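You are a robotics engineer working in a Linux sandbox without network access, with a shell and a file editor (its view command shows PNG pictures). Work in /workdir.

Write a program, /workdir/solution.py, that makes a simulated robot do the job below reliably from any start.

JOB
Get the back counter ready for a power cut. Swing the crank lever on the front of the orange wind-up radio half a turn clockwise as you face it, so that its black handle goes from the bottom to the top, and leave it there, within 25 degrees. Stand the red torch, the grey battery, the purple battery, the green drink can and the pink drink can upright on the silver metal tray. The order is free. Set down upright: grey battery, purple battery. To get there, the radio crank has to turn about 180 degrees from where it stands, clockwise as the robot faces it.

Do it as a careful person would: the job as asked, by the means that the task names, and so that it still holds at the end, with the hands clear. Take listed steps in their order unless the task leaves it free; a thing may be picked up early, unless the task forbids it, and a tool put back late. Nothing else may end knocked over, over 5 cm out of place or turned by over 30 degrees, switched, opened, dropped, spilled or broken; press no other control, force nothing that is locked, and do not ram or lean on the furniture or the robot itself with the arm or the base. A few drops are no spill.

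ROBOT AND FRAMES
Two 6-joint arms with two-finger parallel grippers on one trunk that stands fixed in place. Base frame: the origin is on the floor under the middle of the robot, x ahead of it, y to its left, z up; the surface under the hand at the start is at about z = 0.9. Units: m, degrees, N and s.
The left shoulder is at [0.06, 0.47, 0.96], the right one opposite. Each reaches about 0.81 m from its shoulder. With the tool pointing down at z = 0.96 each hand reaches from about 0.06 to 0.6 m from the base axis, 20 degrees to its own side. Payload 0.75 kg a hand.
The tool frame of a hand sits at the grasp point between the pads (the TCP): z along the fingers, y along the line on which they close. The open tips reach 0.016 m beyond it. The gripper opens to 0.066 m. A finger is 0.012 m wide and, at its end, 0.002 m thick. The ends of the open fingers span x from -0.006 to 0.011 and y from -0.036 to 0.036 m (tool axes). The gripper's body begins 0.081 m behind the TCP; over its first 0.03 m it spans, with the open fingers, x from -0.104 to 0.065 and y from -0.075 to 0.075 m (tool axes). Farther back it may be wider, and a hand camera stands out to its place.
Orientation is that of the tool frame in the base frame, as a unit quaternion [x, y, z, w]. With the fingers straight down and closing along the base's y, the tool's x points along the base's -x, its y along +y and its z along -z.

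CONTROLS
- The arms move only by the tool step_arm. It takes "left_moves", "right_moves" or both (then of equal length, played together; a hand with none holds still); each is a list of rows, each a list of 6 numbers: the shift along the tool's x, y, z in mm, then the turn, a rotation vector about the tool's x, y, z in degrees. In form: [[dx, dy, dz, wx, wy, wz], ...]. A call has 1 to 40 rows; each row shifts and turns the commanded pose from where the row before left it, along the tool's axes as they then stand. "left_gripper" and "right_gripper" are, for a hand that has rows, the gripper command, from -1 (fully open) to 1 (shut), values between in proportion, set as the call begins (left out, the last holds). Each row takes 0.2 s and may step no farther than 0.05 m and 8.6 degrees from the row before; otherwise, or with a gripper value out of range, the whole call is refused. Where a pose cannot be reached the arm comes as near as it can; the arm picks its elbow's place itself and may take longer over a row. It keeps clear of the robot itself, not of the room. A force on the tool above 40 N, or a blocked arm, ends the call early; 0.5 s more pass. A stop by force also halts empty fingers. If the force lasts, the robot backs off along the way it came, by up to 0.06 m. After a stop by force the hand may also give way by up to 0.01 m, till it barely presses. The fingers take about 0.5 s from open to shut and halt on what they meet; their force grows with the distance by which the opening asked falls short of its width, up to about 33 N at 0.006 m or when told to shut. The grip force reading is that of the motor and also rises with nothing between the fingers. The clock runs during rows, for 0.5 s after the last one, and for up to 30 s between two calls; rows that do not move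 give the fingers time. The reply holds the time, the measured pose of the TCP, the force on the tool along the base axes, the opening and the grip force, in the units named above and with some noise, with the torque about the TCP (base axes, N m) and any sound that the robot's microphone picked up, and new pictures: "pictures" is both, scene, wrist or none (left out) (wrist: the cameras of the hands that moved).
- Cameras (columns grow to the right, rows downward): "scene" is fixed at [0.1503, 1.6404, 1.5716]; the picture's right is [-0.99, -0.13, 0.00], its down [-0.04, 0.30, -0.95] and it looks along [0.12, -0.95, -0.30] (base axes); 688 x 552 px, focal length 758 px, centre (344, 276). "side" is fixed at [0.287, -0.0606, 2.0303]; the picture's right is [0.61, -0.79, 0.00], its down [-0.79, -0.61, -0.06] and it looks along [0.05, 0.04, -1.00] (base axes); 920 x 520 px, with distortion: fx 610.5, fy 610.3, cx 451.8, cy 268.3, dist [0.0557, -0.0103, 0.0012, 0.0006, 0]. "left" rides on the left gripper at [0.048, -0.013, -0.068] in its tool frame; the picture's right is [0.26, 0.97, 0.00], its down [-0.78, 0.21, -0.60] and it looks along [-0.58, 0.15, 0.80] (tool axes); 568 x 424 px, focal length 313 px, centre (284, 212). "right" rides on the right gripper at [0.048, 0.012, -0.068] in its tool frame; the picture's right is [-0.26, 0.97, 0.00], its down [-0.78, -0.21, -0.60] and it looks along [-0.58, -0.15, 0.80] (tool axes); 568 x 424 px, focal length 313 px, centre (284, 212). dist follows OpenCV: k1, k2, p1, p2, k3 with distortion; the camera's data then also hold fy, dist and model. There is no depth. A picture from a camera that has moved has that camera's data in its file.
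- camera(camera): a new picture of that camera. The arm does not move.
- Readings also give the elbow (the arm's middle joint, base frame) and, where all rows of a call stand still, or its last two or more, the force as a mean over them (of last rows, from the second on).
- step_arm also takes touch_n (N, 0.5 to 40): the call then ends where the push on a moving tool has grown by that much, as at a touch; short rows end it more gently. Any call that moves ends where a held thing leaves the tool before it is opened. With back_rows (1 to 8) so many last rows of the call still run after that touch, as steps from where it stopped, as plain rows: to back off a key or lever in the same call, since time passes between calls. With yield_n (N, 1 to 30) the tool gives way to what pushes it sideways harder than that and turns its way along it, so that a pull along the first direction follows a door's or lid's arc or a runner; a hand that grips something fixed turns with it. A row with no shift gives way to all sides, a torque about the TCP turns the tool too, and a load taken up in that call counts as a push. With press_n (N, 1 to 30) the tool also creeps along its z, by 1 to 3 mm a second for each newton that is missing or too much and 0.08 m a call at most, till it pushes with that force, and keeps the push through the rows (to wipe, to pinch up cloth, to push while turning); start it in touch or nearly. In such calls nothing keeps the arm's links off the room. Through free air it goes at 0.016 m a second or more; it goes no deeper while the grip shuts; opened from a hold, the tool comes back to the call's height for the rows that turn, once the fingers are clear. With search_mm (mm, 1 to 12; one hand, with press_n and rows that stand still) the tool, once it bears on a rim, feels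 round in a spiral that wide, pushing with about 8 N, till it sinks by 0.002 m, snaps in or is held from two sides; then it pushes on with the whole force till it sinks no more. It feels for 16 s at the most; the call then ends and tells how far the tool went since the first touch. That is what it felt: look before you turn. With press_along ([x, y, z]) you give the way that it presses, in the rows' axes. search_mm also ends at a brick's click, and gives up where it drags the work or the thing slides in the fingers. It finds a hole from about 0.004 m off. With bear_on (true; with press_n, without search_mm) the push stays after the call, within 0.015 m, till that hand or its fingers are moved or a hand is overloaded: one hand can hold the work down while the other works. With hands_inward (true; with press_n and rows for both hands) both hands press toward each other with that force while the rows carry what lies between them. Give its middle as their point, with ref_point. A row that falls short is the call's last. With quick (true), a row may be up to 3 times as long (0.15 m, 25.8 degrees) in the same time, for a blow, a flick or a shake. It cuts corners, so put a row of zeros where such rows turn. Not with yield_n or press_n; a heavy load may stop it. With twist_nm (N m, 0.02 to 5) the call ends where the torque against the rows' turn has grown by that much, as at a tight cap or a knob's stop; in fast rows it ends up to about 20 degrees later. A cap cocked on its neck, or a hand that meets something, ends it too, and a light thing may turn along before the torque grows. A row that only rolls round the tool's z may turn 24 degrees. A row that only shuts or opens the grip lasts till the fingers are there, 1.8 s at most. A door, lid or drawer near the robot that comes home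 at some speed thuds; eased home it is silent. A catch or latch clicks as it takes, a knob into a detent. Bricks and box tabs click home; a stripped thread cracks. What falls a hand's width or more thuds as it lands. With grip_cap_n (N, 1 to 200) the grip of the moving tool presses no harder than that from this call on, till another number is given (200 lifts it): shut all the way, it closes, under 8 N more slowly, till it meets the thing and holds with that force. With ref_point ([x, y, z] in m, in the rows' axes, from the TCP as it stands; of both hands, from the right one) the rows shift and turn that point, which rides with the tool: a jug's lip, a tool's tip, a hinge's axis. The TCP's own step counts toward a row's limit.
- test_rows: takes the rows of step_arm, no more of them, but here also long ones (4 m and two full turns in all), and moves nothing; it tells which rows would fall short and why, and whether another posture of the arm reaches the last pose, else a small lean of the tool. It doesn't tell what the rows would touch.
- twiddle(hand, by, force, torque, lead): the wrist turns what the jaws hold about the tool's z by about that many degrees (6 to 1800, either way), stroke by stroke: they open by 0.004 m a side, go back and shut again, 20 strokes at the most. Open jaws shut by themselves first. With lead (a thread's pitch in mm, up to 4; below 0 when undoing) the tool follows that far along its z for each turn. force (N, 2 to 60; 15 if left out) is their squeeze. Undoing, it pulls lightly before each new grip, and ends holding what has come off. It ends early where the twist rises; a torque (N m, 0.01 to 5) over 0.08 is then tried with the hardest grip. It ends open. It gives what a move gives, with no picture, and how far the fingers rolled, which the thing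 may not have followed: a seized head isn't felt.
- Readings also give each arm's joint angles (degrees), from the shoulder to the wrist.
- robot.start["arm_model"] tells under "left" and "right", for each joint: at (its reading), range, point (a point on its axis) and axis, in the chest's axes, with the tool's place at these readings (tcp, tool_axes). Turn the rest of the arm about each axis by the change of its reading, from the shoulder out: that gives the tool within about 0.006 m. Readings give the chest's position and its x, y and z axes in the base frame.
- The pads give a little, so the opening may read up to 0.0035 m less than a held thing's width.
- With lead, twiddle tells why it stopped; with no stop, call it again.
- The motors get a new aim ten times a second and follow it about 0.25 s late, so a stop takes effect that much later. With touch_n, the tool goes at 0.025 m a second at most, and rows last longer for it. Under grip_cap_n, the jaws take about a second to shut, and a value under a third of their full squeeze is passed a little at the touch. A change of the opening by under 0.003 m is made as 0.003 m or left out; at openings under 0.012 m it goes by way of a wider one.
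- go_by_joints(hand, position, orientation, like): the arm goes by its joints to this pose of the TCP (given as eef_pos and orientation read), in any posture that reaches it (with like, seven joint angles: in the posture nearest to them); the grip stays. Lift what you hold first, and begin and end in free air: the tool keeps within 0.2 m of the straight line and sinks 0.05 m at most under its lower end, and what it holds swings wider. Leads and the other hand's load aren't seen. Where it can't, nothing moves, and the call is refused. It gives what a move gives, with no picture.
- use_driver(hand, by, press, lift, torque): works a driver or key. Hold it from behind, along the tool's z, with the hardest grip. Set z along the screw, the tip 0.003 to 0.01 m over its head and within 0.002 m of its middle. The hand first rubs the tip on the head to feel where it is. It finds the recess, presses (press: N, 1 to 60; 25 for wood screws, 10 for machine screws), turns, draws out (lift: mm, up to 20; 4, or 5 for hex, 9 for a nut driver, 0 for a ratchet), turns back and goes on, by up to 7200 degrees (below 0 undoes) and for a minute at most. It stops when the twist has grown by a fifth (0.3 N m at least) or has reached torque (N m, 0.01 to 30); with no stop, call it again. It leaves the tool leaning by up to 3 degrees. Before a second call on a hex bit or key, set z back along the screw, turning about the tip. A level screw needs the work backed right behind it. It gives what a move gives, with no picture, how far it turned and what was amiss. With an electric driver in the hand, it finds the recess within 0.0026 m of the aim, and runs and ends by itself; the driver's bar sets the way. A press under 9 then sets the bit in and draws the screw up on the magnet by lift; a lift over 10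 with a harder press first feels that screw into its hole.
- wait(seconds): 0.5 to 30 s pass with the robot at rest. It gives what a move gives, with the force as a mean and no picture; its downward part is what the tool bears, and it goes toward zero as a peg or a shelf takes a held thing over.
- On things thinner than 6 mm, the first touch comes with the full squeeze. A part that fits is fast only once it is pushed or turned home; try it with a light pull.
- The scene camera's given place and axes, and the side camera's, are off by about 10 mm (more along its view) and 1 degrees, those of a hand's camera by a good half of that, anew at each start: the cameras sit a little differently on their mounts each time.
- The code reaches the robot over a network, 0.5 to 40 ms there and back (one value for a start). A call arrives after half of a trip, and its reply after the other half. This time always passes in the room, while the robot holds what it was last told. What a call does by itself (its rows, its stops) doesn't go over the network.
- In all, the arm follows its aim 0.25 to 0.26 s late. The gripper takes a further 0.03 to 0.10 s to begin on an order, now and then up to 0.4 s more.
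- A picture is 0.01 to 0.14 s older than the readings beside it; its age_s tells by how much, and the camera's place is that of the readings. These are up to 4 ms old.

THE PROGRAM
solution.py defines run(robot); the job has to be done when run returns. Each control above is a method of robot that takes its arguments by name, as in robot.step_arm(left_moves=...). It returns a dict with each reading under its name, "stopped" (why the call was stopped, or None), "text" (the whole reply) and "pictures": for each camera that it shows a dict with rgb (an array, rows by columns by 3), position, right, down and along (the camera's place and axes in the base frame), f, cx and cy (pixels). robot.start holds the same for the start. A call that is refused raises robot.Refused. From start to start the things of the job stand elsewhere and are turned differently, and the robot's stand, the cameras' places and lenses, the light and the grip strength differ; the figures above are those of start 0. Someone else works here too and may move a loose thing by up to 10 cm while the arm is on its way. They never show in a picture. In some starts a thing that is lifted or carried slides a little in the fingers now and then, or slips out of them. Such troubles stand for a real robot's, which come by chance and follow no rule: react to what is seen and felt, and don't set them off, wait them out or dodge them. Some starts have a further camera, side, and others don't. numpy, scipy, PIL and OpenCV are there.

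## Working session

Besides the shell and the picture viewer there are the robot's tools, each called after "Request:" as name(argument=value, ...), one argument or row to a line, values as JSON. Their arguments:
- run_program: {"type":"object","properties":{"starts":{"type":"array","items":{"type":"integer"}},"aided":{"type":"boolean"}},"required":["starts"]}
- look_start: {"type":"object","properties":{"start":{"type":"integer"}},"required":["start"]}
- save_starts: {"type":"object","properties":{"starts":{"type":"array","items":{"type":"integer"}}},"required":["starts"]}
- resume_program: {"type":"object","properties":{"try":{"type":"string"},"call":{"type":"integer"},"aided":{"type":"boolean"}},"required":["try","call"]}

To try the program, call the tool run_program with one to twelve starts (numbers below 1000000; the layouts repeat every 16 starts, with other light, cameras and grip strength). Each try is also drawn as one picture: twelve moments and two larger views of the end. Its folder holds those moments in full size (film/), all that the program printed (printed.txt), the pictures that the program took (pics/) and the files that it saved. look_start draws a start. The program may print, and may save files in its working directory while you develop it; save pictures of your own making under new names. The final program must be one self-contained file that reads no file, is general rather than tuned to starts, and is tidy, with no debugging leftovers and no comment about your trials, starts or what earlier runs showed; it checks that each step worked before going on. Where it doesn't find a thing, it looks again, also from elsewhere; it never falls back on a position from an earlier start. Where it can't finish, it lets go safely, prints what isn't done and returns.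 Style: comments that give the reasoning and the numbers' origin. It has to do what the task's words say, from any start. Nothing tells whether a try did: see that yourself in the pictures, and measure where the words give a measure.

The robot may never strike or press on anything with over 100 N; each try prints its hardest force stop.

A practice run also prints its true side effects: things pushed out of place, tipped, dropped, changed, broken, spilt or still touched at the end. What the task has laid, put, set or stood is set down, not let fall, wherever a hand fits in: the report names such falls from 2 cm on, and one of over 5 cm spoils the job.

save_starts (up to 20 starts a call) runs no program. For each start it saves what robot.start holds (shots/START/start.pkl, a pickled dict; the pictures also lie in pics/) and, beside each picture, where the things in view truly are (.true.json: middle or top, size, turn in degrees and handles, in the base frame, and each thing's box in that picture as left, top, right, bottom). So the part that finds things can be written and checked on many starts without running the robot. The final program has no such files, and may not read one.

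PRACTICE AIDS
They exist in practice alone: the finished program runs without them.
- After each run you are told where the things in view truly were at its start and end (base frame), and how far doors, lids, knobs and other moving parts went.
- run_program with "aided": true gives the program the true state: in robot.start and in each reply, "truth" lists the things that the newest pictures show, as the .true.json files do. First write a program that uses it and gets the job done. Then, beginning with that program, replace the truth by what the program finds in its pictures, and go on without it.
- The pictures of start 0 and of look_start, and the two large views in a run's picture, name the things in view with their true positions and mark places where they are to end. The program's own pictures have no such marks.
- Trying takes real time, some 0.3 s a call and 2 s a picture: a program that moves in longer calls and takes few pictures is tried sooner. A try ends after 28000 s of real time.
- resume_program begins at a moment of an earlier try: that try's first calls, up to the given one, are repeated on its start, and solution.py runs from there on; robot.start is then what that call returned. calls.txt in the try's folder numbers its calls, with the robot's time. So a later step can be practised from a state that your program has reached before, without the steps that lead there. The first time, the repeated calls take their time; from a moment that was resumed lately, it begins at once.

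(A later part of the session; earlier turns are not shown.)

```bash
cd /workdir && cat src/70_plan.py src/80_arm.py
```

```text
# ---------------------------------------------------------------- order, grasps and spots

# How far from its foot a thing is held, its width there, the opening on the way in and its weight.
# Upright, each is held above its middle, so it hangs straight, and far enough below its top to stay
# in the pads if it slides a little. Lying, it is held close to its middle, so it doesn't swing.
# The usual force holds a full can well and doesn't dent it.
Grip = namedtuple("Grip", "height width opening weight force", defaults=[20])
GRIPS = {CAN: Grip(0.095, 0.058, OPEN, 3.0), TORCH: Grip(0.135, 0.053, OPEN, 1.0), CELL: Grip(0.04, 0.033, 0.054, 1.2)}
LYING_GRIPS = {CAN: Grip(0.072, 0.058, OPEN, 3.0), TORCH: Grip(0.072, 0.033, 0.054, 1.0),
               CELL: Grip(0.036, 0.033, 0.052, 1.2)}
# Where the torch's middle is hemmed in, a hard grip can draw it out by its head or, less well, its foot.
END_GRIPS = {CAN: [], TORCH: [Grip(0.137, 0.053, OPEN, 1.0, 33), Grip(0.032, 0.033, 0.054, 1.0, 33)], CELL: []}
LEANS = np.array([25, 35, 45, 55, 62])[:, None, None]       # angles between the fingers and a thing's axis
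WIDE_LEANS = np.array([60, 75, 90, 105, 120, 132, 142])[:, None, None]      # for one that is to stay lying
SWINGS = np.arange(-45, 46, 15)                             # azimuths of the hand, from straight out
WIDE_SWINGS = np.arange(-90, 91, 15)                        # a thing may be hemmed in where it is found
KNOB_OPENING = 0.052
KNOB_HOLD = 0.004       # the handle is held this far beyond the TCP, which spares that much reach
CARRY_HEIGHT = 0.035    # clears the tray's rim of 0.018 though the thing slides a little in the pads
TRAY_FLOOR = np.array([0.18, 0.12])     # half the length and width inside the rim
CRANK = "crank"
Step = namedtuple("Step", "name hand cost take put grip", defaults=[None] * 3)


def above(grasp, top):
    """Straight over a grasp, with the fingertips a centimetre higher than the thing's top."""
    return shifted(grasp, UP * (top + 0.026 - grasp[..., 2:3]))


def lookout(grasp, top, lying):
    """Drawn back from `above` till most of the thing is in sight. The camera sees no more steeply
    down than the fingers point, so a tall thing and a big lean need more room."""
    axes = tool_axes(grasp)
    if lying:
        return shifted(above(grasp, top), 0.03 * axes[..., 0] * [1, 1, 0] - 0.05 * axes[..., 2])
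    back = np.clip(1.1 * (top - TOP) * np.tan(np.radians(grasp[..., 4:5])) - 0.1, 0.045, 0.1)
    return shifted(above(grasp, top), 0.005 * UP - back * unit(axes[..., 2] * [1, 1, 0]))


def lookout_for(grasp, thing):
    """The lookout on the whole of a thing, whichever part of it is to be held."""
    return lookout(shifted(grasp, (thing.place - grasp[..., :3]) * [1, 1, 0]), thing.top(), lies(thing.axis))


def end_lookouts(scene, thing):
    """(hand, pose) for a close look at each end of a lying thing that a hand can get to face."""
    for way in (1, -1):
        end, found = middle_of(thing.solid, thing.place, thing.axis) + way * thing.axis * thing.solid.height / 2, []
        for hand in HANDS:
            swing, lean, back = np.reshape(np.meshgrid(WIDE_SWINGS, [10, 20, 30], [0.08, 0.12, 0.17]), (3, -1))
            poses = backed(make_poses(end, heading(end - SHOULDER[hand]) + swing, lean), back[:, None])
            facing = unit(poses[:, :3] + tool_axes(poses) @ CAMERA - end) @ thing.axis * way
            cost = Sweep(hand, poses, hand_balls(hand, OPEN)).cost(scene.obstacles(thing.name)) + 2 * back - facing
            found.append((cost.min(), hand, poses[cost.argmin()]))
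        if min(found)[0] < 0:
            yield min(found)[1:]


def stages(grasps, top, lying):
    return [grasps, above(grasps, top), lookout(grasps, top, lying)]


def hold_point(foot, axis, grip):
    """Where the TCP goes. On a lying thing it stays a little high, so the tips clear the counter."""
    point = foot + axis * grip.height
    return at_height(point, max(point[2], TOP + 0.022))


def upright_grasps(hand, places, grip, swings):
    """Grasps by lean, place and swing, and a small cost for the less natural ones."""
    points = at_height(places, TOP + grip.height)[:, None]
    return (make_poses(points, heading(points - SHOULDER[hand]) + swings, LEANS),
            0.03 * (swings / 45) ** 2 + 0.2 * ramp(abs(swings), 45, 90) + 0.03 * ((LEANS - 42) / 20) ** 2)


def lying_grasps(hand, thing, grip, leans):
    """What the upright grasps become when the thing lies, with the hand more or less above it."""
    solid, axis, leans = thing.solid, thing.axis, np.radians(leans)[..., None]
    point = hold_point(middle_of(solid, thing.place, axis) - axis * solid.height / 2, axis, grip)
    aside, spin = unit(np.cross(UP, axis)), np.radians(np.tile(np.arange(-30, 31, 10), 2))[:, None]
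    toward = np.cos(spin) * np.cross(aside, axis) + np.sin(spin) * aside
    x, z = -np.cos(leans) * toward - np.sin(leans) * axis, np.sin(leans) * toward - np.cos(leans) * axis
    # A hand that points back toward the robot is given as leaning backward, not as turned round.
    bearing = heading(point - SHOULDER[hand])
    outward = np.where(abs(wrapped(heading(z) - bearing)) > 90, -1, 1)
    poses = make_poses(point, bearing + wrapped(heading(outward[..., None] * z) - bearing),
                       outward * np.degrees(np.arccos(-z[..., 2])))
    poses[..., 5] = heading((x[..., None] * tool_axes(poses)).sum(-2)) % 360 - np.repeat([0, 360], len(spin) // 2)
    return poses


def tried(poses, failed):
    """The cost of being close to grasps that have failed."""
    return sum(0.4 * np.exp(-(((poses - pose)[..., 3:] / 12) ** 2).sum(-1)) for pose in failed)


def strained(hand, poses):
    """The cost of taking up a load far out. With the elbow bent by less than 50 degrees, the joints'
    friction and the load together read as the 40 N that stop the arm."""
    return 2.5 * ramp(stretch(hand, poses), 0.54, 0.575)


class Ways:
    """Poses that a hand could use, each with the stages that lead to it, and what they cost."""

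    def __init__(self, hand, stages, width, fixed, extra):
        self.poses, self.known = stages[0], {}
        self.sweep = Sweep(hand, np.array(stages), hand_balls(hand, width))
        self.base = extra + risk(self.sweep.spare.min(0)) + sum(map(self.near, fixed))

    def near(self, obstacle):
        if obstacle not in self.known:
            self.known[obstacle] = risk(self.sweep.gap(obstacle).min(0))
        return self.known[obstacle]

    def cost(self, obstacles):
        return self.base + sum(map(self.near, obstacles))


class Carry:
    """The ways for one hand to stand one thing on the tray. The hand leans there by the angle at
    which it took hold of the thing's axis, so the thing comes down upright."""

    def __init__(self, scene, thing, hand, grip):
        self.scene, self.thing, self.hand, self.grip, self.known = scene, thing, hand, grip, {}
        self.lay_out()

    def ways(self, stages, extra):
        return Ways(self.hand, stages, self.grip.opening, self.scene.fixtures(), extra)

    def ways_to_take(self, grasps, awkward=0.0):
        return self.ways([grasps, above(grasps, self.thing.top()), lookout_for(grasps, self.thing)],
                         awkward + tried(grasps, self.scene.failed[self.thing.name]) + strained(self.hand, grasps))

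    def lay_out(self):
        """Work out the ways to take it, the spots, the ways to put it there and the room that it needs."""
        thing, hand, solid = self.thing, self.hand, self.thing.solid
        self.take = (self.ways_to_take(lying_grasps(hand, thing, self.grip, LEANS)) if lies(thing.axis) else
                     self.ways_to_take(*upright_grasps(hand, thing.place[None], self.grip, WIDE_SWINGS)))
        local = np.mgrid[-0.125:0.126:0.03125, -0.066:0.067:0.033].reshape(2, -1).T
        self.spots, self.room, self.axis = self.scene.from_tray(local), solid.radius + 0.012, UP
        rim = risk(TRAY_FLOOR - abs(local) - solid.radius - 0.008).sum(1)
        way, (puts, awkward) = thing.place - self.spots, upright_grasps(hand, self.spots, self.grip, SWINGS)
        arrival = shifted(puts, (0.06 * unit(way) + CARRY_HEIGHT * UP)[:, None])
        self.put = self.ways([*stages(puts, TOP + solid.height, False), arrival],
                             awkward + (rim + 0.3 * np.linalg.norm(way, axis=1))[:, None])

    def crowding(self, other):
        """For each spot, the cost of another thing that stands close to it or in the way to it."""
        if other not in self.known:
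            start, ends = (to_polar(self.hand, make_poses(x, 0, 0)) for x in (self.thing.place, self.spots))
            way = from_polar(self.hand, start + np.linspace(0.15, 0.8, 9)[:, None, None] * (ends - start))
            self.known[other] = (risk(level_gap(other, *self.spots.T[:2]) - self.room)
                                 + 0.25 * ramp(level_gap(other, way[..., 0], way[..., 1]).min(0), 0.07, 0.02))
        return self.known[other]

    def choices(self, others):
        """(step, what stands there afterwards) for the best few spots."""
        take, put = self.take.cost(others)[:, 0], self.put.cost(others)
        total = take.min(1)[:, None] + put.min(2) + sum(map(self.crowding, others))
        for spot in np.argsort(total.min(0))[:20]:
            k = total[:, spot].argmin()
            step = Step(self.thing.name, self.hand, total[k, spot], self.take.poses[k, 0, take[k].argmin()],
                        self.put.poses[k, spot, put[k, spot].argmin()], self.grip)
            yield step, Thing(self.thing.name, self.spots[spot], 0.01, self.axis).prism()


class Fetch(Carry):
    """A thing that lies far out with its top away from the robot, or close to something, can't be
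    taken from that end. It is first laid down again, nearer to a shoulder and turned, in such a way
    that all of it rests on the bare counter and that the grasp for standing it up is then free."""

    def lay_out(self):
        scene, thing, hand, solid = self.scene, self.thing, self.hand, self.thing.solid
        takes = lying_grasps(hand, thing, self.grip, WIDE_LEANS).reshape(-1, 6)
        others = [other.prism() for other in scene.things.values() if other is not thing]
        takes = takes[np.argsort(self.ways_to_take(takes).cost(others))[:16], None, None]
        self.take = self.ways_to_take(takes)
        polar = np.mgrid[0.3:0.47:0.033, -10:50:7].reshape(2, -1).T * [1, INWARD[hand]]
        self.spots = from_polar(hand, np.c_[polar, np.full(len(polar), TOP), np.zeros((len(polar), 3))])[:, :3]
        self.room, self.axis = solid.height / 2 + 0.03, thing.axis
        puts = make_poses(at_height(self.spots, takes[0, 0, 0, 2])[:, None], polar[:, 1:] + WIDE_SWINGS[::2],
                          takes[..., 4], takes[..., 5])
        again = make_poses(puts[..., :3], puts[..., 3] - takes[..., 3] + heading(thing.axis), 55 - 90)
        to_foot, off_middle = unit(tool_axes(again)[..., 0] * [1, 1, 0]), LYING_GRIPS[solid].height - self.grip.height
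        holds, half = shifted(puts, off_middle * to_foot), to_foot * (solid.height - solid.radius) / 2
        x, y, _ = np.moveaxis(puts[..., :3] + [half, 0 * half, -half], -1, 0)
        # It needs room to roll a little without falling off, and key tags lie on the counter's back half.
        tight = risk(x[1] - scene.edge() - 0.08) + risk(scene.edge() + 0.22 - x.max(0) - solid.radius)
        for outline in [scene.tray_outline(), *scene.box_prisms()]:
            tight += risk(level_gap(outline, x, y).min(0) - solid.radius - 0.01)
        # It is a step more, and less worth it each time that it hasn't helped or if the thing may swing.
        detour = (1.5 + scene.fetches[thing.name] + max(-25 * off_middle, 60 * off_middle)
                  + 0.3 * np.linalg.norm(thing.place - self.spots, axis=1)[:, None])
        top = thing.top()
        self.put = self.ways([holds, above(holds, top), lookout(puts, top, True), *stages(again, top, True)],
                             detour + tight + strained(hand, again) + 0.001 * abs(puts - takes)[..., 3])


def crank_poses(handle, angle, azimuth, lean, skew):
    """Poses at the handle. It doesn't spin on its lever, so the hand has to roll along with it or
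    it would roll out of the pads. With no skew, a pad faces the way that the handle goes."""
    poses, lever = make_poses(handle, azimuth, lean), angle + skew
    x, y, _ = np.moveaxis((crank_arm(lever)[..., None] * tool_axes(poses)).sum(-2), -1, 0)
    poses[..., 5] = lever + wrapped(np.degrees(np.arctan2(y, x)) - lever)
    return backed(poses, KNOB_HOLD)


def crank_lookout(pose):
    """Drawn back from the handle and upright, where the camera sees it with the radio's panels."""
    return backed(make_poses(pose[..., :3], pose[..., 3], np.minimum(pose[..., 4], 58)), 0.075)


class Stroke:
    """How one hand turns the crank through a part of its half turn.

    Far out, the shoulder's friction alone reads as 30 N, close to the force that stops the arm. So
    the shoulder stays where it is as far as it can, and the wrist swings the hand."""

    def __init__(self, scene, hand, start, end):
        self.hand, self.angles, self.failed = hand, np.linspace(start, end, 5), scene.failed[CRANK]
        self.handles = scene.pivot + handle_offset(self.angles[:, None])
        # Wherever the tray's rim truly runs, the camera under the hand should stay above it.
        self.fixed = [*scene.fixtures(crank=False), prism(scene.pivot - [0.31, 0, 0], (0.2, 0.3), top=TOP + 0.014)]
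        things = list(scene.prisms().values())
        seeds = [[INWARD[hand] * azimuth, 60, skew] * 2 for azimuth in (5, 30) for skew in (0, -180)]
        _, self.row = max((maximise(lambda rows: -self.ways(rows).cost(things), seed, [10, 7, 15] * 2, 12, 64)
                           for seed in seeds), key=lambda result: result[0])

    def poses(self, rows, handle, angle):
        """Poses for rows that hold azimuth, lean and skew at the stroke's start and at its end."""
        share = np.clip((angle - self.angles[0]) / (self.angles[-1] - self.angles[0]), -0.3, 1.2)
        return crank_poses(handle, angle, *(rows[..., k] + share * (rows[..., k + 3] - rows[..., k]) for k in range(3)))

    def pose(self, handle, angle):
        return self.poses(self.row, handle, angle)

    def ways(self, rows):
        poses = self.poses(rows, self.handles, self.angles[:, None])
        axes, (elbow, wrist, _) = tool_axes(poses), arm_shape(self.hand, poses)
        shoulder, lift = (abs(np.diff(joint[..., 2], axis=0)).sum(0) for joint in (elbow, wrist))
        slant = abs(axes[..., 0, 1]).max(0)     # of the pads against the handle's axis
        twist = abs((axes[1:, ..., 2] * axes[:-1, ..., 0]).sum(-1)).sum(0)      # of the pads on the handle
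        skews = (rows[:, [2, 5]] + 90) % 180 - 90
        awkward = (0.5 * (stretch(self.hand, poses).max(0) / 0.58) ** 60 + 8 * shoulder + lift
                   + 0.1 * (slant / 0.35) ** 4 + 0.1 * twist ** 2
                   + 0.025 * ((skews / 30) ** 2).sum(1) + 0.04 * ((rows[:, 5] - rows[:, 2]) / 15) ** 2)
        return Ways(self.hand, [*poses, *backed(poses[[0, -1]], 0.05), crank_lookout(poses[0])], 0.032, self.fixed,
                    awkward + tried(poses[0], self.failed))


def strokes(scene, hand):
    """What is left of the half turn, in strokes short enough for the handle to stay in the pads."""
    ends = np.linspace(scene.angle, 180, 2 + int(abs(180 - scene.angle) / 52))
    return (Stroke(scene, hand, start, end) for start, end in zip(ends, ends[1:]))


class Swing:
    """What it costs one hand to turn the crank to the top."""

    def __init__(self, scene, hand):
        self.hand, self.ways = hand, [stroke.ways(stroke.row[None]) for stroke in strokes(scene, hand)]

    def choices(self, others):
        yield Step(CRANK, self.hand, sum(ways.cost(others)[0] for ways in self.ways)), None


def options_for(scene, name):
    """The hands' ways to do a step, without those that are far worse than the best."""
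    thing = scene.things.get(name)
    if name == CRANK:
        options = [Swing(scene, hand) for hand in HANDS]
    elif lies(thing.axis):
        grips = [LYING_GRIPS[thing.solid], *END_GRIPS[thing.solid]]
        options = ([Carry(scene, thing, hand, grips[0]) for hand in HANDS]
                   + [Fetch(scene, thing, hand, grip) for hand in HANDS for grip in grips])
    else:
        options = [Carry(scene, thing, hand, GRIPS[thing.solid]) for hand in HANDS]
    placed = [other.prism() for other in scene.things.values() if other.name != name and scene.on_tray(other.name)]
    costs = [next(option.choices(placed))[0].cost for option in options]
    return [option for option, cost in zip(options, costs) if cost < min(costs) + 0.5]


def plan(scene, todo, firsts):
    """The cheapest order of the open steps that begins with one of `firsts`, with a hand, a grasp and
    a spot for each: a beam search that keeps the best few beginnings for each set of finished steps."""
    options = {name: options_for(scene, name) for name in todo}
    beam = [(0.0, [], scene.prisms())]
    for _ in todo:
        grown = {}
        for cost, steps, stands in beam:
            done = {step.name for step in steps}
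            for name in [name for name in todo if name not in done] if done else firsts:
                others = {other: stand for other, stand in stands.items() if other != name}
                for option in options[name]:
                    for step, stand in option.choices(list(others.values())):
                        after = {**others, name: stand} if stand else others
                        grown.setdefault(frozenset(done | {name}), []).append((cost + step.cost, steps + [step], after))
        beam = []
        for group in grown.values():
            group.sort(key=lambda entry: entry[0])
            distinct = {frozenset(entry[2].values()): entry for entry in reversed(group)}
            beam += sorted(distinct.values(), key=lambda entry: entry[0])[:15]
    return beam[0][1]

# ---------------------------------------------------------------- one arm

# The shoulder and the elbow trail their command by a set angle whichever way they turn, and the
# shoulder also droops. Far out, that is 0.03 m between going up and going down. A little less than
# the measured friction is made up for, so that nothing overshoots. The droop is learnt as it goes.
FRICTION, USUAL_DROOP = np.radians([0.8, 0.32]), np.radians([0.5, 0.0])


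class Setback(Exception):
    """A step didn't work out; the job looks again and plans anew."""


class Arm:
    """One arm.

    pose:     where its tool is meant to be.
    command:  what the robot was last told, as (point, axes); rows are relative to that.
    """

    def __init__(self, robot, hand):
        self.robot, self.hand, self.bias = robot, hand, Bias(hand)
        self.read(robot.start)
        self.command, self.slack, self.droop, self.weight = (self.tcp, self.axes), USUAL_DROOP, USUAL_DROOP, 0.0
        self.pose = make_poses(self.tcp, heading(-self.axes[:, 0]), 0)

    def read(self, reply):
        self.tcp = np.array(reply[self.hand + "_eef_pos"])
        self.axes = Rotation.from_quat(reply[self.hand + "_orientation"]).as_matrix()
        self.width, self.picture = reply[self.hand + "_width"], reply["pictures"].get(self.hand)
        self.force, self.joints = np.array(reply[self.hand + "_ft_force"]), reply[self.hand + "_joint angles"]
        self.stopped = reply.get("stopped") or self.hand + " hand out of reach" in reply["text"] and "out of reach"
        self.pushing = None     # the arm's length and the force, while it is told to push

    def play(self, frames, rest=2, **options):
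        """Command (point, axes) frames in turn, then stand still. Gives why it stopped, if it did."""
        rows, commands = [], [self.command]
        for point, axes in [*frames, *[frames[-1] if frames else self.command] * rest]:
            start, start_axes = commands[-1]
            spin = turn_vector(start_axes.T @ axes)
            count = 1 + int(max(np.linalg.norm(point - start) / 0.045, np.degrees(np.linalg.norm(spin)) / 8))
            for k in range(count):
                rows.append((np.r_[1000 * (point - start) @ commands[-1][1], np.degrees(spin)] / count).tolist())
                commands.append((start + (point - start) * (k + 1) / count, start_axes @ turn(spin * (k + 1) / count)))
        for k in range(0, len(rows), 40):
            try:
                self.read(self.robot.step_arm(**{self.hand + "_moves": rows[k:k + 40]}, **options))
            except self.robot.Refused as why:
                return f"a move was refused: {why}"
            self.command = commands[min(k + 40, len(rows))]
            if stopped := self.stopped:
                self.reset()
                return stopped
        return None

    def by_joints(self, point, axes, like):
        try:
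            self.read(self.robot.go_by_joints(hand=self.hand, position=point.tolist(), like=like,
                                              orientation=Rotation.from_matrix(axes).as_quat().tolist()))
        except self.robot.Refused as why:
            print(f"The {self.hand} arm didn't go by its joints: {why}")
            return False
        self.command, self.slack = (point, axes), self.droop
        return True

    def reset(self):
        """After a stop, or a pose out of reach, the robot changes its command without telling just
        how. Sending the arm to where it is makes the command known again."""
        self.command = self.tcp, self.axes
        self.by_joints(*self.command, self.joints)

    def unflip(self, pose):
        """A wrist that went through being straight is flipped over and soon meets its limits. If it
        is, the arm goes to a pose with the wrist bent the usual way."""
        flipped = self.joints[5] < 0 or abs(self.joints[4]) > 150
        if flipped and self.by_joints(pose[:3], tool_axes(pose), [*self.joints[:4], 0, 100, 0]):
            self.pose = pose

    def follow(self, poses, speed=0.15, **options):
        """Go through poses at about a speed in m/s, easing in and out."""
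        poses = np.vstack([self.pose, poses])
        legs = np.diff(poses, axis=0)
        rows = np.maximum(np.linalg.norm(legs[:, :3], axis=1) / (0.2 * speed), abs(legs[:, 3:]).sum(1) / (40 * speed))
        marks = np.r_[0, np.cumsum(rows + 1e-6)]
        pace = np.r_[0, np.cumsum(np.sin(np.linspace(0.25, np.pi - 0.25, 1 + int(1.3 * marks[-1]))) ** 0.5)]
        poses = np.array([np.interp(marks[-1] * pace / pace[-1], marks, column) for column in poses.T]).T
        poses = within_reach(self.hand, poses)
        frames, angles = [], elbow_for(self.hand, backed(poses, WRIST_TO_TCP)[:, :3])[1]
        for pose, change in zip(poses[1:], np.diff(angles, axis=0)):
            self.slack = np.clip(self.slack + 5 * change, -FRICTION, FRICTION)      # crosses over as a joint turns back
            frames.append(braced(self.hand, pose, self.weight * UP, self.slack - self.droop))
        stopped = self.play(frames, **options)
        self.pose = poses[-1]
        if stopped:
            miss = (np.linalg.norm(poses[:, :3] - self.tcp, axis=1)
                    + 0.1 * np.linalg.norm(tool_axes(poses) - self.axes, axis=(1, 2)))
            self.pose = np.r_[self.tcp, poses[miss.argmin(), 3:]]
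            raise Setback(stopped)

    def learn_droop(self):
        """After a move through free air: take in a part of how far the hand has ended too low."""
        sunk = (self.pose[2] - self.tcp[2]) / level_distance(self.tcp, SHOULDER[self.hand])
        self.droop = np.clip(self.droop + [0.25 * sunk, 0], 0, np.radians(2))

    def relax(self):
        """Stop pushing: be told to be where the hand is."""
        self.pose, self.slack = np.r_[self.tcp, self.pose[3:]], np.zeros(2)
        self.play([(self.tcp + self.droop[0] * level_distance(self.tcp, SHOULDER[self.hand]) * UP, self.axes)])

    def shift(self, shift, speed=0.06, **options):
        self.follow(shifted(self.pose, shift), speed, **options)

    def rise(self, height):
        """Straight up till the readings show a height."""
        for _ in range(4):
            if self.tcp[2] < height - 0.004:
                self.shift((height - self.tcp[2]) * UP, 0.05, rest=1)

    def settle(self, point, tolerance):
        """Friction leaves the tool some millimetres off its aim, so the aim is moved by what is
        missing, till that is within a tolerance: ahead, to the side and up. Friction accounts for
        0.01 at most; a tool that stays farther from its aim touches something, and isn't pushed on."""
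        side = unit(self.axes[:, 1] * [1, 1, 0])
        frame = np.array([np.cross(side, UP), side, UP])
        for _ in range(7):
            missing = frame @ (point - self.tcp)
            if (abs(missing) <= tolerance).all() or np.linalg.norm(self.pose[:3] - self.tcp) > 0.016:
                return
            self.shift(np.clip(0.8 * missing * (abs(missing) > 0.5 * np.array(tolerance)), -0.01, 0.01) @ frame, rest=1)

    def squared(self, pose, axis):
        """The pose, rolled so that the fingers truly close at right angles to an axis."""
        axes = tool_axes(pose)
        x, y, _ = axis @ turn(self.bias.tilt(pose[:3], axes)[0]) @ axes
        return pose + [0, 0, 0, 0, 0, np.clip(np.degrees(np.arctan(y / x)), -15, 15)]

    def fingers(self, opening, rest=4, **options):
        self.play([], rest, **{self.hand + "_gripper": 1 - 2 * opening / OPEN}, **options)

    def look(self):
        self.picture = None
        for _ in range(3):
            self.play([], 1, pictures="wrist")
            if self.picture:
                return View(self.picture, (self.tcp, self.axes), self.width, self.bias)
        raise Setback(f"the {self.hand} camera gives no picture")

    def push(self, pose, force, **options):
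        """Make for a pose against a force, which is built up by 6 N a row.

        Along its own length a stretched arm is stiff, some 20 N a millimetre. So the wrist is sent
        that way only so far that the whole reading stays under the 40 N that stop the arm; what is
        left over, the hand makes up by swinging."""
        def length_at(point, axes):
            return np.linalg.norm(point - WRIST_TO_TCP * axes[:, 2] - SHOULDER[self.hand])

        last_length, last_force = self.pushing or (length_at(*self.command), np.zeros(3))
        line = unit(arm_shape(self.hand, pose)[1] - SHOULDER[self.hand])
        wanted, *nudged = (length_at(pose[:3], tool_axes(pose + nudge)) for nudge in np.eye(6)[[0, 3, 4]])
        softness = (UPPER_ARM ** 2 - wanted ** 2 / 4) / 210
        along, room = line @ (force - last_force - self.force), 28 - 0.6 * np.linalg.norm(force)
        length = np.clip(wanted, last_length - softness * (along + room), last_length - softness * (along - room))
        slope = np.array(nudged) - wanted
        pose = pose + np.r_[0, 0, 0, np.clip(slope * (length - wanted) / (slope @ slope + 0.0005 ** 2), -5, 5), 0]
        self.pose = shifted(pose, (length - length_at(pose[:3], tool_axes(pose))) * line)
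        forces = np.linspace(last_force, force, 2 + int(np.linalg.norm(force - last_force) / 6))[1:]
        if not self.play([braced(self.hand, self.pose, force, -self.droop) for force in forces], 1, **options):
            self.pushing = length, force
```

```bash
cd /workdir && cat src/00_head.py src/10_geom.py src/30_solids.py
```

```text
"""Get the back counter ready for a power cut: swing the radio's crank from the bottom to the top, and
stand the torch, two batteries and two cans on the tray.

Everything is found with the two hand cameras, by fitting models of the things to the edges and colours
in their pictures. A picture tells where a thing is from the hand, so the errors of the arm's readings
mostly cancel when the fingers go there.

The job runs as a loop: plan the order, hands, grasps and spots for what is left; look closely; do the
first step; look whether it worked. After a setback the hands get clear, the thing is looked for anew
and the plan is made again. At the end everything is looked at once more.

Lengths are in metres, forces in newtons, and angles in degrees unless said otherwise.
"""
from collections import Counter, defaultdict, namedtuple
from copy import copy
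from functools import lru_cache

import cv2
import numpy as np
from scipy.signal import detrend
from scipy.spatial.transform import Rotation

TOP = 0.9                       # height of the counter
UP = np.array([0.0, 0.0, 1.0])
HANDS = ("left", "right")
SHOULDER = {"left": np.array([0.06, 0.47, 0.96]), "right": np.array([0.06, -0.47, 0.96])}
INWARD = {"left": -1, "right": 1}   # sign of the azimuths that point toward the other arm
OPEN = 0.066                    # widest opening of a gripper
CAMERA = np.array([0.048, 0.0, -0.068])     # about where a hand's camera sits in its tool frame
UPPER_ARM, FOREARM, WRIST_TO_TCP = 0.3059, 0.3, 0.2     # from robot.start["arm_model"]
RNG = np.random.default_rng(0)


# ---------------------------------------------------------------- geometry

def unit(v):
    return v / (np.linalg.norm(v, axis=-1, keepdims=True) + 1e-12)


def turn(vector):
    """Rotation matrix of a rotation vector in radians."""
    return cv2.Rodrigues(np.asarray(vector, float).reshape(3))[0]


def turn_vector(matrix):
    return Rotation.from_matrix(matrix).as_rotvec()


def tool_axes(poses):
    """Axes of poses given as (x, y, z, azimuth, lean, roll): the fingers lean from straight down
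    toward the azimuth, and with no roll they close along a level line."""
    azimuth, lean, roll = (np.radians(poses[..., k:k + 1]) for k in (3, 4, 5))
    ahead = np.cos(azimuth) * [1, 0, 0] + np.sin(azimuth) * [0, 1, 0]
    left, z = np.cross(UP, ahead), np.sin(lean) * ahead - np.cos(lean) * UP
    x = np.cross(left, z)
    return np.stack([np.cos(roll) * x + np.sin(roll) * left, np.cos(roll) * left - np.sin(roll) * x, z], -1)


def make_poses(points, azimuth, lean, roll=0.0):
    return np.stack(np.broadcast_arrays(*np.moveaxis(points, -1, 0), azimuth, lean, roll), -1).astype(float)


def shifted(poses, shift):
    return poses + np.concatenate([shift, 0 * shift], -1)


def backed(poses, distance):
    return shifted(poses, -distance * tool_axes(poses)[..., 2])


def heading(vector):
    return np.degrees(np.arctan2(vector[..., 1], vector[..., 0]))


def wrapped(degrees):
    return (degrees + 180) % 360 - 180


def at_height(points, z):
    level = np.asarray(points, float)[..., :2]
    return np.concatenate([level, np.full_like(level[..., :1], z)], -1)


def level_distance(a, b):
    return float(np.hypot(a[0] - b[0], a[1] - b[1]))


def elbow_for(hand, wrist):
    """Where the elbow is, and the angles of the shoulder (from upright) and of the elbow."""
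    span = wrist - SHOULDER[hand]
    length = np.linalg.norm(span, axis=-1)
    inner, outer = (np.arccos(np.clip((a ** 2 + length ** 2 - b ** 2) / (2 * a * length), -1, 1))
                    for a, b in ((UPPER_ARM, FOREARM), (FOREARM, UPPER_ARM)))
    pitch = np.arccos(span[..., 2] / length) - inner
    upper = np.sin(pitch)[..., None] * unit(span * [1, 1, 0]) + np.cos(pitch)[..., None] * UP
    return SHOULDER[hand] + UPPER_ARM * upper, np.stack([pitch, inner + outer], -1)


def wrist_joints(hand, tcp, axes):
    """The axes of the three joints that meet in the wrist, as columns."""
    wrist = tcp - WRIST_TO_TCP * axes[:, 2]
    forearm = unit(wrist - elbow_for(hand, wrist)[0])
    return np.array([forearm, unit(np.cross(forearm, axes[:, 2])), axes[:, 2]]).T


def ramp(x, zero, one):
    return np.clip((x - zero) / (one - zero), 0, 1)


def maximise(score, start, spread, rounds, samples=192):
    """Cross-entropy search: (best value, best row) of a function that scores many rows at once."""
    mean, root = np.array(start, float), np.diag(spread)
    best = mean
    for _ in range(rounds):
        rows = mean + RNG.normal(size=(samples, len(mean))) @ root.T
        rows[0] = best
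        values = score(rows)
        elite = rows[np.argsort(-values)[:samples // 8]]
        best, steps, mean = elite[0], elite - mean, elite.mean(0)
        root = np.linalg.cholesky(0.5 * steps.T @ steps / len(steps) + 0.25 * root @ root.T)
    return float(values.max()), best


# ---------------------------------------------------------------- the things that stand

class Solid:
    """A shape that is round about an axis.

    sides: (radius, height, radius, height) of each stretch of its profile.
    rings: (radius, height, face, weight) of each circle that shows as an edge; face is 1 or -1
           where it bounds an end face, whose far half shows from that end as well.
    head:  (radius, height) of a wide part that can hide the rest.
    """

    def __init__(self, sides, rings, head=None):
        self.sides, self.head = np.array(sides), head
        self.radius, self.height = self.sides[:, [0, 2]].max(), max(ring[1] for ring in rings)
        samples = []
        for r0, z0, r1, z1 in sides:
            count = max(2, round((z1 - z0) / 0.006))
            samples += [(r0 + (r1 - r0) * t, z0 + (z1 - z0) * t, (r1 - r0) / (z1 - z0), (z1 - z0) / count)
                        for t in (np.arange(count) + 0.5) / count]
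        self.profile = np.array(samples).T
        self.rings = np.array([(*ring, a) for ring in rings for a in (np.arange(24) + 0.5) * np.pi / 12]).T

    def frame(self, eye, foot, axis):
        """Axes with z along the shape and x toward the camera, and the camera's x and z in them."""
        level = ((eye - foot) * axis).sum(-1, keepdims=True)
        toward = eye - foot - level * axis
        away = np.linalg.norm(toward, axis=-1, keepdims=True) + 1e-9
        return np.stack([toward / away, np.cross(axis, toward / away), axis], -2), away, level

    def in_sight(self, local, away, level):
        if self.head is None:
            return 1.0
        x, y, z = np.moveaxis(local, -1, 0)
        t = (self.head[1] - z) / (level - z + 1e-9)
        return ~((t > 0.002) & (t < 1) & (np.hypot(x + (away - x) * t, y * (1 - t)) < self.head[0]))

    def outline(self, eye, foot, axis):
        """Points, tangents and weights of the edges that show, for many poses at once."""
        axes, away, level = self.frame(eye, foot, axis)
        r, z, slope, step = self.profile
        cos = np.clip((r + slope * (level - z)) / away, -1, 1)     # where the line of sight grazes it
        sin, one = np.sqrt(1 - cos * cos), np.ones_like(cos)
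        points = [np.stack([r * cos, s * r * sin, z * one], -1) for s in (1, -1)]
        tangents = [np.stack([slope * cos, s * slope * sin, one], -1) * step[:, None] for s in (1, -1)]
        weights = [sin > 0.2] * 2
        r, z, face, weight, a = self.rings
        each = np.ones_like(away)[..., None]
        points.append(np.stack([r * np.cos(a), r * np.sin(a), z], -1) * each)
        tangents.append(np.stack([-r * np.sin(a), r * np.cos(a), 0 * a], -1) * each * np.pi / 12)
        weights.append(weight * ((np.cos(a) * away > r) | (face * (level - z) > 0)))
        points, tangents, weights = (np.concatenate(x, 1) for x in (points, tangents, weights))
        return foot[:, None] + points @ axes, tangents @ axes, weights * self.in_sight(points, away, level)

    def band(self, eye, foot, axis, low, high):
        """Points on the surface between two heights and points just beside it, each with weights."""
        axes, away, level = self.frame(eye, foot, axis)
        if low == high:     # the top face, which shows from above only
            around = np.arange(8) * np.pi / 4
            for radii in ((0.3, 0.65), (1.25,)):
                local = np.array([[r * self.radius * np.cos(a), r * self.radius * np.sin(a), low]
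                                  for r in radii for a in around])
                yield foot[:, None] + local @ axes, 1.0
            return
        z = np.linspace(low, high, max(2, round((high - low) / 0.015)))
        r = np.interp(z, self.profile[1], self.profile[0])
        graze = np.arccos(np.clip(r / away, 0, 1))
        for grow, shares in ((0.0, (-0.6, -0.3, 0.0, 0.3, 0.6)), (0.005, (-1, 1))):
            local = np.concatenate([np.stack([(r + grow) * np.cos(s * graze), (r + grow) * np.sin(s * graze),
                                              z + 0 * graze], -1) for s in shares], 1)
            yield foot[:, None] + local @ axes, self.in_sight(local, away, level)


# Profiles as measured in close pictures.
CAN = Solid([(0.029, 0.0094, 0.029, 0.1186), (0.029, 0.1186, 0.0263, 0.126)],
            [(0.029, 0.0094, -1, 0.7), (0.029, 0.0175, 0, 1.0), (0.029, 0.1175, 0, 1.0), (0.0263, 0.127, 0, 0.5),
             (0.024, 0.134, 1, 1.3)])
TORCH = Solid([(0.0178, 0.0, 0.0178, 0.014), (0.0167, 0.014, 0.0167, 0.07), (0.0157, 0.07, 0.0157, 0.1043),
               (0.0157, 0.1043, 0.0256, 0.126), (0.0256, 0.126, 0.0256, 0.1385), (0.0265, 0.1385, 0.0265, 0.15)],
              [(0.0178, 0.0, -1, 1.0), (0.0265, 0.1385, 0, 1.0), (0.0265, 0.15, 1, 0.7)], head=(0.0265, 0.1385))
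CELL = Solid([(0.0165, 0.0, 0.0165, 0.0585)], [(0.0165, 0.0, -1, 1.0), (0.0163, 0.0585, 1, 1.0)])

# Each thing's shape, and its colours as (colour, from height, to height, weight). The cans'
# labels are partly cream and mirror the wood, so their own colour weighs more where it shows.
LOOKS = {
    "red torch": (TORCH, [("red", 0.005, 0.132, 0.75), ("black", 0.141, 0.148, 0.25)]),
    "grey battery": (CELL, [("dark grey", 0.006, 0.052, 1.0)]),
    "purple battery": (CELL, [("purple", 0.006, 0.055, 1.0)]),
    "green can": (CAN, [("green", 0.022, 0.114, 0.7), ("pink", 0.022, 0.114, -0.7), ("grey", 0.131, 0.131, 0.7)]),
    "pink can": (CAN, [("pink", 0.022, 0.114, 0.6), ("green", 0.022, 0.114, -0.7), ("grey", 0.131, 0.131, 0.7)]),
}
# A thing that lies is lit from above, which makes it paler, and a can's lid then mirrors the wood.
LYING_COLOURS = {
    "grey battery": [("cool grey", 0.006, 0.052, 0.7), ("grey", 0.006, 0.052, 0.2)],
    "green can": [("green", 0.022, 0.114, 1.0), ("grey", 0.119, 0.125, 0.3)],
    "pink can": [("pale pink", 0.022, 0.114, 2.0), ("red", 0.022, 0.114, -1.0), ("grey", 0.119, 0.125, 0.3)],
}
# The score, and the share of its outline, that a sighting needs to be believed on its own. By name and
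# whether it lies, they are set above what a look-alike reaches: the radio's grille for a grey battery that
# stands, the tray's rim and the key tags for one that lies, and the basket's side for a torch that lies.
USUAL_PROOF = 0.72, 0.24
PROOF = {("grey battery", False): (0.72, 0.44), ("grey battery", True): (0.8, 0.46), ("red torch", True): (0.84, 0.5)}
PRIOR = 0.004           # what a pose one usual error off costs, as a share of the outline
COUNTER_GRID = np.mgrid[0.22:0.8:0.006, -0.9:0.9:0.006].reshape(2, -1).T


def lies(axis):
    return axis[2] < 0.7


def colours_of(name, axis):
    return LYING_COLOURS.get(name, LOOKS[name][1]) if lies(axis) else LOOKS[name][1]


def colour_score(view, name, foot, axis):
    """High where a thing in this pose shows its colours and what lies beside it doesn't."""
    solid, bands = LOOKS[name][0], colours_of(name, axis[0])
    total = 0.0
    for colour, low, high, weight in bands:
        inside, beside = solid.band(view.eye, foot, axis, low, high)
        found, seen = view.colour_match(colour, *inside)
        total = total + weight * found / np.maximum(seen, 0.6)
        if weight > 0:
            found, seen = view.colour_match(colour, *beside)
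            total = total - 0.6 * weight * found / np.maximum(seen, 0.3)
    return total


def peaks(rows, values, apart, count):
    """The best rows whose first two columns lie apart from each other."""
    chosen, values = [], values.copy()
    while len(chosen) < count and len(values) and values.max() > 0.3:
        chosen.append(rows[values.argmax()])
        values[np.linalg.norm(rows[:, :2] - chosen[-1][:2], axis=1) < apart] = -1
    return chosen


def middle_of(solid, place, axis):
    """The middle of a thing that stands or lies at a place on the counter."""
    return at_height(place, TOP + (solid.radius if lies(axis) else solid.height / 2))


def place_error(view, point):
    """How far a seen place may be off: the hand's own error, and its tilt's over the distance."""
    return 0.004 + (view.doubt + 0.005) * np.linalg.norm(point - view.tcp)


class Sighting:
    """Where one picture shows a thing.

    foot, axis:  its pose as it appears from the hand; the fingers go by this.
    place:       the spot under its middle, with what is left of the camera's tilt taken out.
    error:       how far that may be off. At a flat angle of view, a small error in the camera's
                 tilt shifts a thing a long way along the line of sight.
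    sure:        seen from above or from near by, so that this can't have happened.
    rise:        how much higher it appears than it would on the counter.
    clear:       good enough to be believed on its own.
    """

    def __init__(self, view, name, foot, axis, place, expected):
        solid = LOOKS[name][0]
        self.view, self.name, self.foot, self.axis, self.place = view, name, foot, axis, at_height(place, TOP)
        middle = foot + axis * solid.height / 2
        self.range, steep = np.linalg.norm(middle - view.eye), unit(view.eye - middle)[2]
        self.error = place_error(view, middle) * 0.6 / np.clip(steep, 0.15, 0.6)
        self.sure = steep > 0.6 or self.range < 0.2
        self.rise = middle[2] - middle_of(solid, place, axis)[2]
        points, tangents, weights = solid.outline(view.eye, foot[None], axis[None])
        edges, seen = view.edge_match(points, tangents, weights, shrink_for(view, solid, middle, 110), False)
        self.seen = float(seen[0])
        self.enough = self.seen > (0.33 if expected else 0.6)      # less of it will do where it is known to be
        self.edges = float(edges[0]) / max(self.seen, 0.45 if expected else 0.6)
        self.colour = float(colour_score(view, name, foot[None], axis[None])[0])
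        self.score = self.edges + 0.5 * self.colour
        least_score, least_edges = PROOF.get((name, lies(axis)), USUAL_PROOF)
        self.clear = self.score > least_score and self.edges > least_edges
        self.hull = cv2.convexHull(np.float32(np.clip(view.project(points[0]), -2000, 2000)))

    def agrees(self, other):
        """Whether this fits another sighting, or what is believed of the thing."""
        return (lies(self.axis) == lies(other.axis)
                and level_distance(self.place, other.place) < 1.3 * (self.error + other.error))

    def overlap(self, other):
        """The share of this one's patch in the picture that the other's covers."""
        return cv2.intersectConvexConvex(self.hull, other.hull)[0] / (cv2.contourArea(self.hull) + 1e-6)


def shrink_for(view, solid, middle, pixels):
    """How often to halve the picture till the thing is no wider than so many pixels."""
    width = 2 * solid.radius * view.focal / np.linalg.norm(middle - view.eye)
    return int(np.clip(np.ceil(np.log2(width / pixels)), 0, 2))


def fit_thing(view, name, place, axis=UP, trust=None):
    """Fit a thing near a place and an axis. The rows are x and y, a stretch along the line of sight
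    and two tilts. For an upright thing these stand for the camera's error; a lying one may point
    anywhere, and it slopes a little where it rests on its head or on the tray's rim."""
    solid = LOOKS[name][0]
    seed, lying = middle_of(solid, place, axis), lies(axis)
    across, doubts = ([np.cross(UP, axis), UP], [0.5, 0.07]) if lying else (np.eye(3)[:2], view.doubt)

    def poses(rows):
        middle = view.eye + (at_height(rows, seed[2]) - view.eye) * np.exp(rows[:, 2:3])
        axes = unit(axis + rows[:, 3:] @ across)
        level = middle if lying else middle + np.cross(np.cross(axes, UP), middle - view.tcp)
        return middle - axes * solid.height / 2, axes, level

    def score(rows, pixels, wide):
        foot, axes, level = poses(rows)
        edges, seen = view.edge_match(*solid.outline(view.eye, foot, axes), shrink_for(view, solid, seed, pixels), wide)
        odd = ((rows[:, 3:] / doubts) ** 2).sum(1) + ((level[:, 2] - seed[2]) / 0.007) ** 2
        if trust:
            odd += ((level - seed)[:, :2] ** 2).sum(1) / trust ** 2
        return edges + 0.3 * (1 - seen) + 0.3 * colour_score(view, name, foot, axes) - PRIOR * odd

    spread = [solid.radius / 3, solid.radius / 3, 0.04, 0.15 if lying else 0.03, 0.03]
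    best, row = -9.0, None
    for _ in range(3):      # labels hold many edges, so one search alone can get stuck
        _, rough = maximise(lambda rows: score(rows, 60, True), [*seed[:2], 0, 0, 0], spread, 6)
        value, fine = maximise(lambda rows: score(rows, 110, False), rough, [0.001, 0.001, 0.02, 0.02, 0.02], 7, 128)
        if value > best:
            best, row = value, fine
        if best < 0.42:     # not worth another search
            break
    return Sighting(view, name, *(x[0] for x in poses(row[None])), expected=bool(trust))


def best_seeds(view, name, middles, axes, shortlist):
    """(place, axis) for the few poses that look most like the thing: a shortlist by colour, then by
    its rough outline as well."""
    if not len(middles):
        return []
    solid = LOOKS[name][0]
    feet = middles - axes * solid.height / 2
    values = colour_score(view, name, feet, axes)
    middles, feet, axes, values = (x[np.argsort(-values)[:shortlist]] for x in (middles, feet, axes, values))
    shrinks = np.array([shrink_for(view, solid, middle, 45) for middle in middles])
    for shrink in set(shrinks):
        k = shrinks == shrink
        values[k] = 0.5 * values[k] + view.edge_match(*solid.outline(view.eye, feet[k], axes[k]), shrink, True)[0]
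    return [(row[:3], row[3:]) for row in peaks(np.c_[middles, axes], values, 1.2 * solid.radius, 3)]


def standing_seeds(view, name):
    """Where on the counter the picture suggests the thing standing."""
    solid, bands = LOOKS[name]
    feet = at_height(COUNTER_GRID, TOP)
    feet = feet[np.linalg.norm(feet - view.eye, axis=1) < 0.8]
    colour = "grey" if solid is CAN else bands[0][0]
    heights = np.array([0.92, 0.96, 1.0] if solid is CAN else [0.25, 0.5, 0.75]) * solid.height
    feet = feet[view.colour_match(colour, feet[:, None] + heights[:, None] * UP)[0] > 0.25]
    return best_seeds(view, name, feet + UP * solid.height / 2, np.tile(UP, (len(feet), 1)), 600)


def lying_seeds(view, name, last):
    """Where the picture suggests the thing lying, within a roll of its last place. From afar, the two
    ends of a can or a cell look alike; the first guess is that its top fell away from where it stood."""
    solid = LOOKS[name][0]
    middles = at_height(COUNTER_GRID, TOP + solid.radius)
    middles = middles[np.linalg.norm(middles - last.place, axis=1) < 0.3]
    around = 0.6 * solid.radius * np.array([[0, 0, 0], [1, 0, 0], [-1, 0, 0], [0, 1, 0], [0, -1, 0]])
    middles = middles[view.colour_match(colours_of(name, 0 * UP)[0][0], middles[:, None] + around)[0] > 0.15]
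    angles = np.tile(np.radians(np.arange(0, 360, 15)), len(middles))
    middles, axes = np.repeat(middles, 24, 0), np.c_[np.cos(angles), np.sin(angles), 0 * angles]
    likely = (solid is TORCH) | ((axes * (last.axis if lies(last.axis) else middles - last.place)).sum(1) > 0)
    return best_seeds(view, name, middles[likely], axes[likely], 6000)


def top_mark(sighting):
    """How plainly a close sighting's top bears the mark that a foot lacks: above 0 if it does, below 0
    if not. A cell has a nub, which makes the light vary over the middle of its face (by 0.02 where that
    is plain). A can has a ring round its neck, tinted like its label (0.35 or more; a foot has 0.1)."""
    view, solid = sighting.view, LOOKS[sighting.name][0]
    frame, (light, rg, gb) = solid.frame(view.eye, sighting.foot, sighting.axis)[0], log_colours(view.rgb, 0.9)

    def pixels(radius, around, z):
        local = np.stack(np.broadcast_arrays(radius * np.cos(around), radius * np.sin(around), z), -1)
        return view.index(view.project(sighting.foot + local @ frame))

    if solid is CELL:
        mark = detrend(light[pixels(*np.mgrid[-0.007:0.007:29j, 0:np.pi:0.1], solid.height)], 0).std() / 0.035
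    else:
        z, around = np.mgrid[0.119:0.135:0.0005, -0.9:0.9:0.03]
        tint = np.median(abs(rg - gb)[pixels(np.interp(z, *solid.profile[1::-1]), around, z)], 1)
        mark = (tint - np.maximum(np.minimum.accumulate(tint), np.minimum.accumulate(tint[::-1])[::-1])).max() / 0.18
    return np.log(np.clip(mark, 1 / 3, 3))
```

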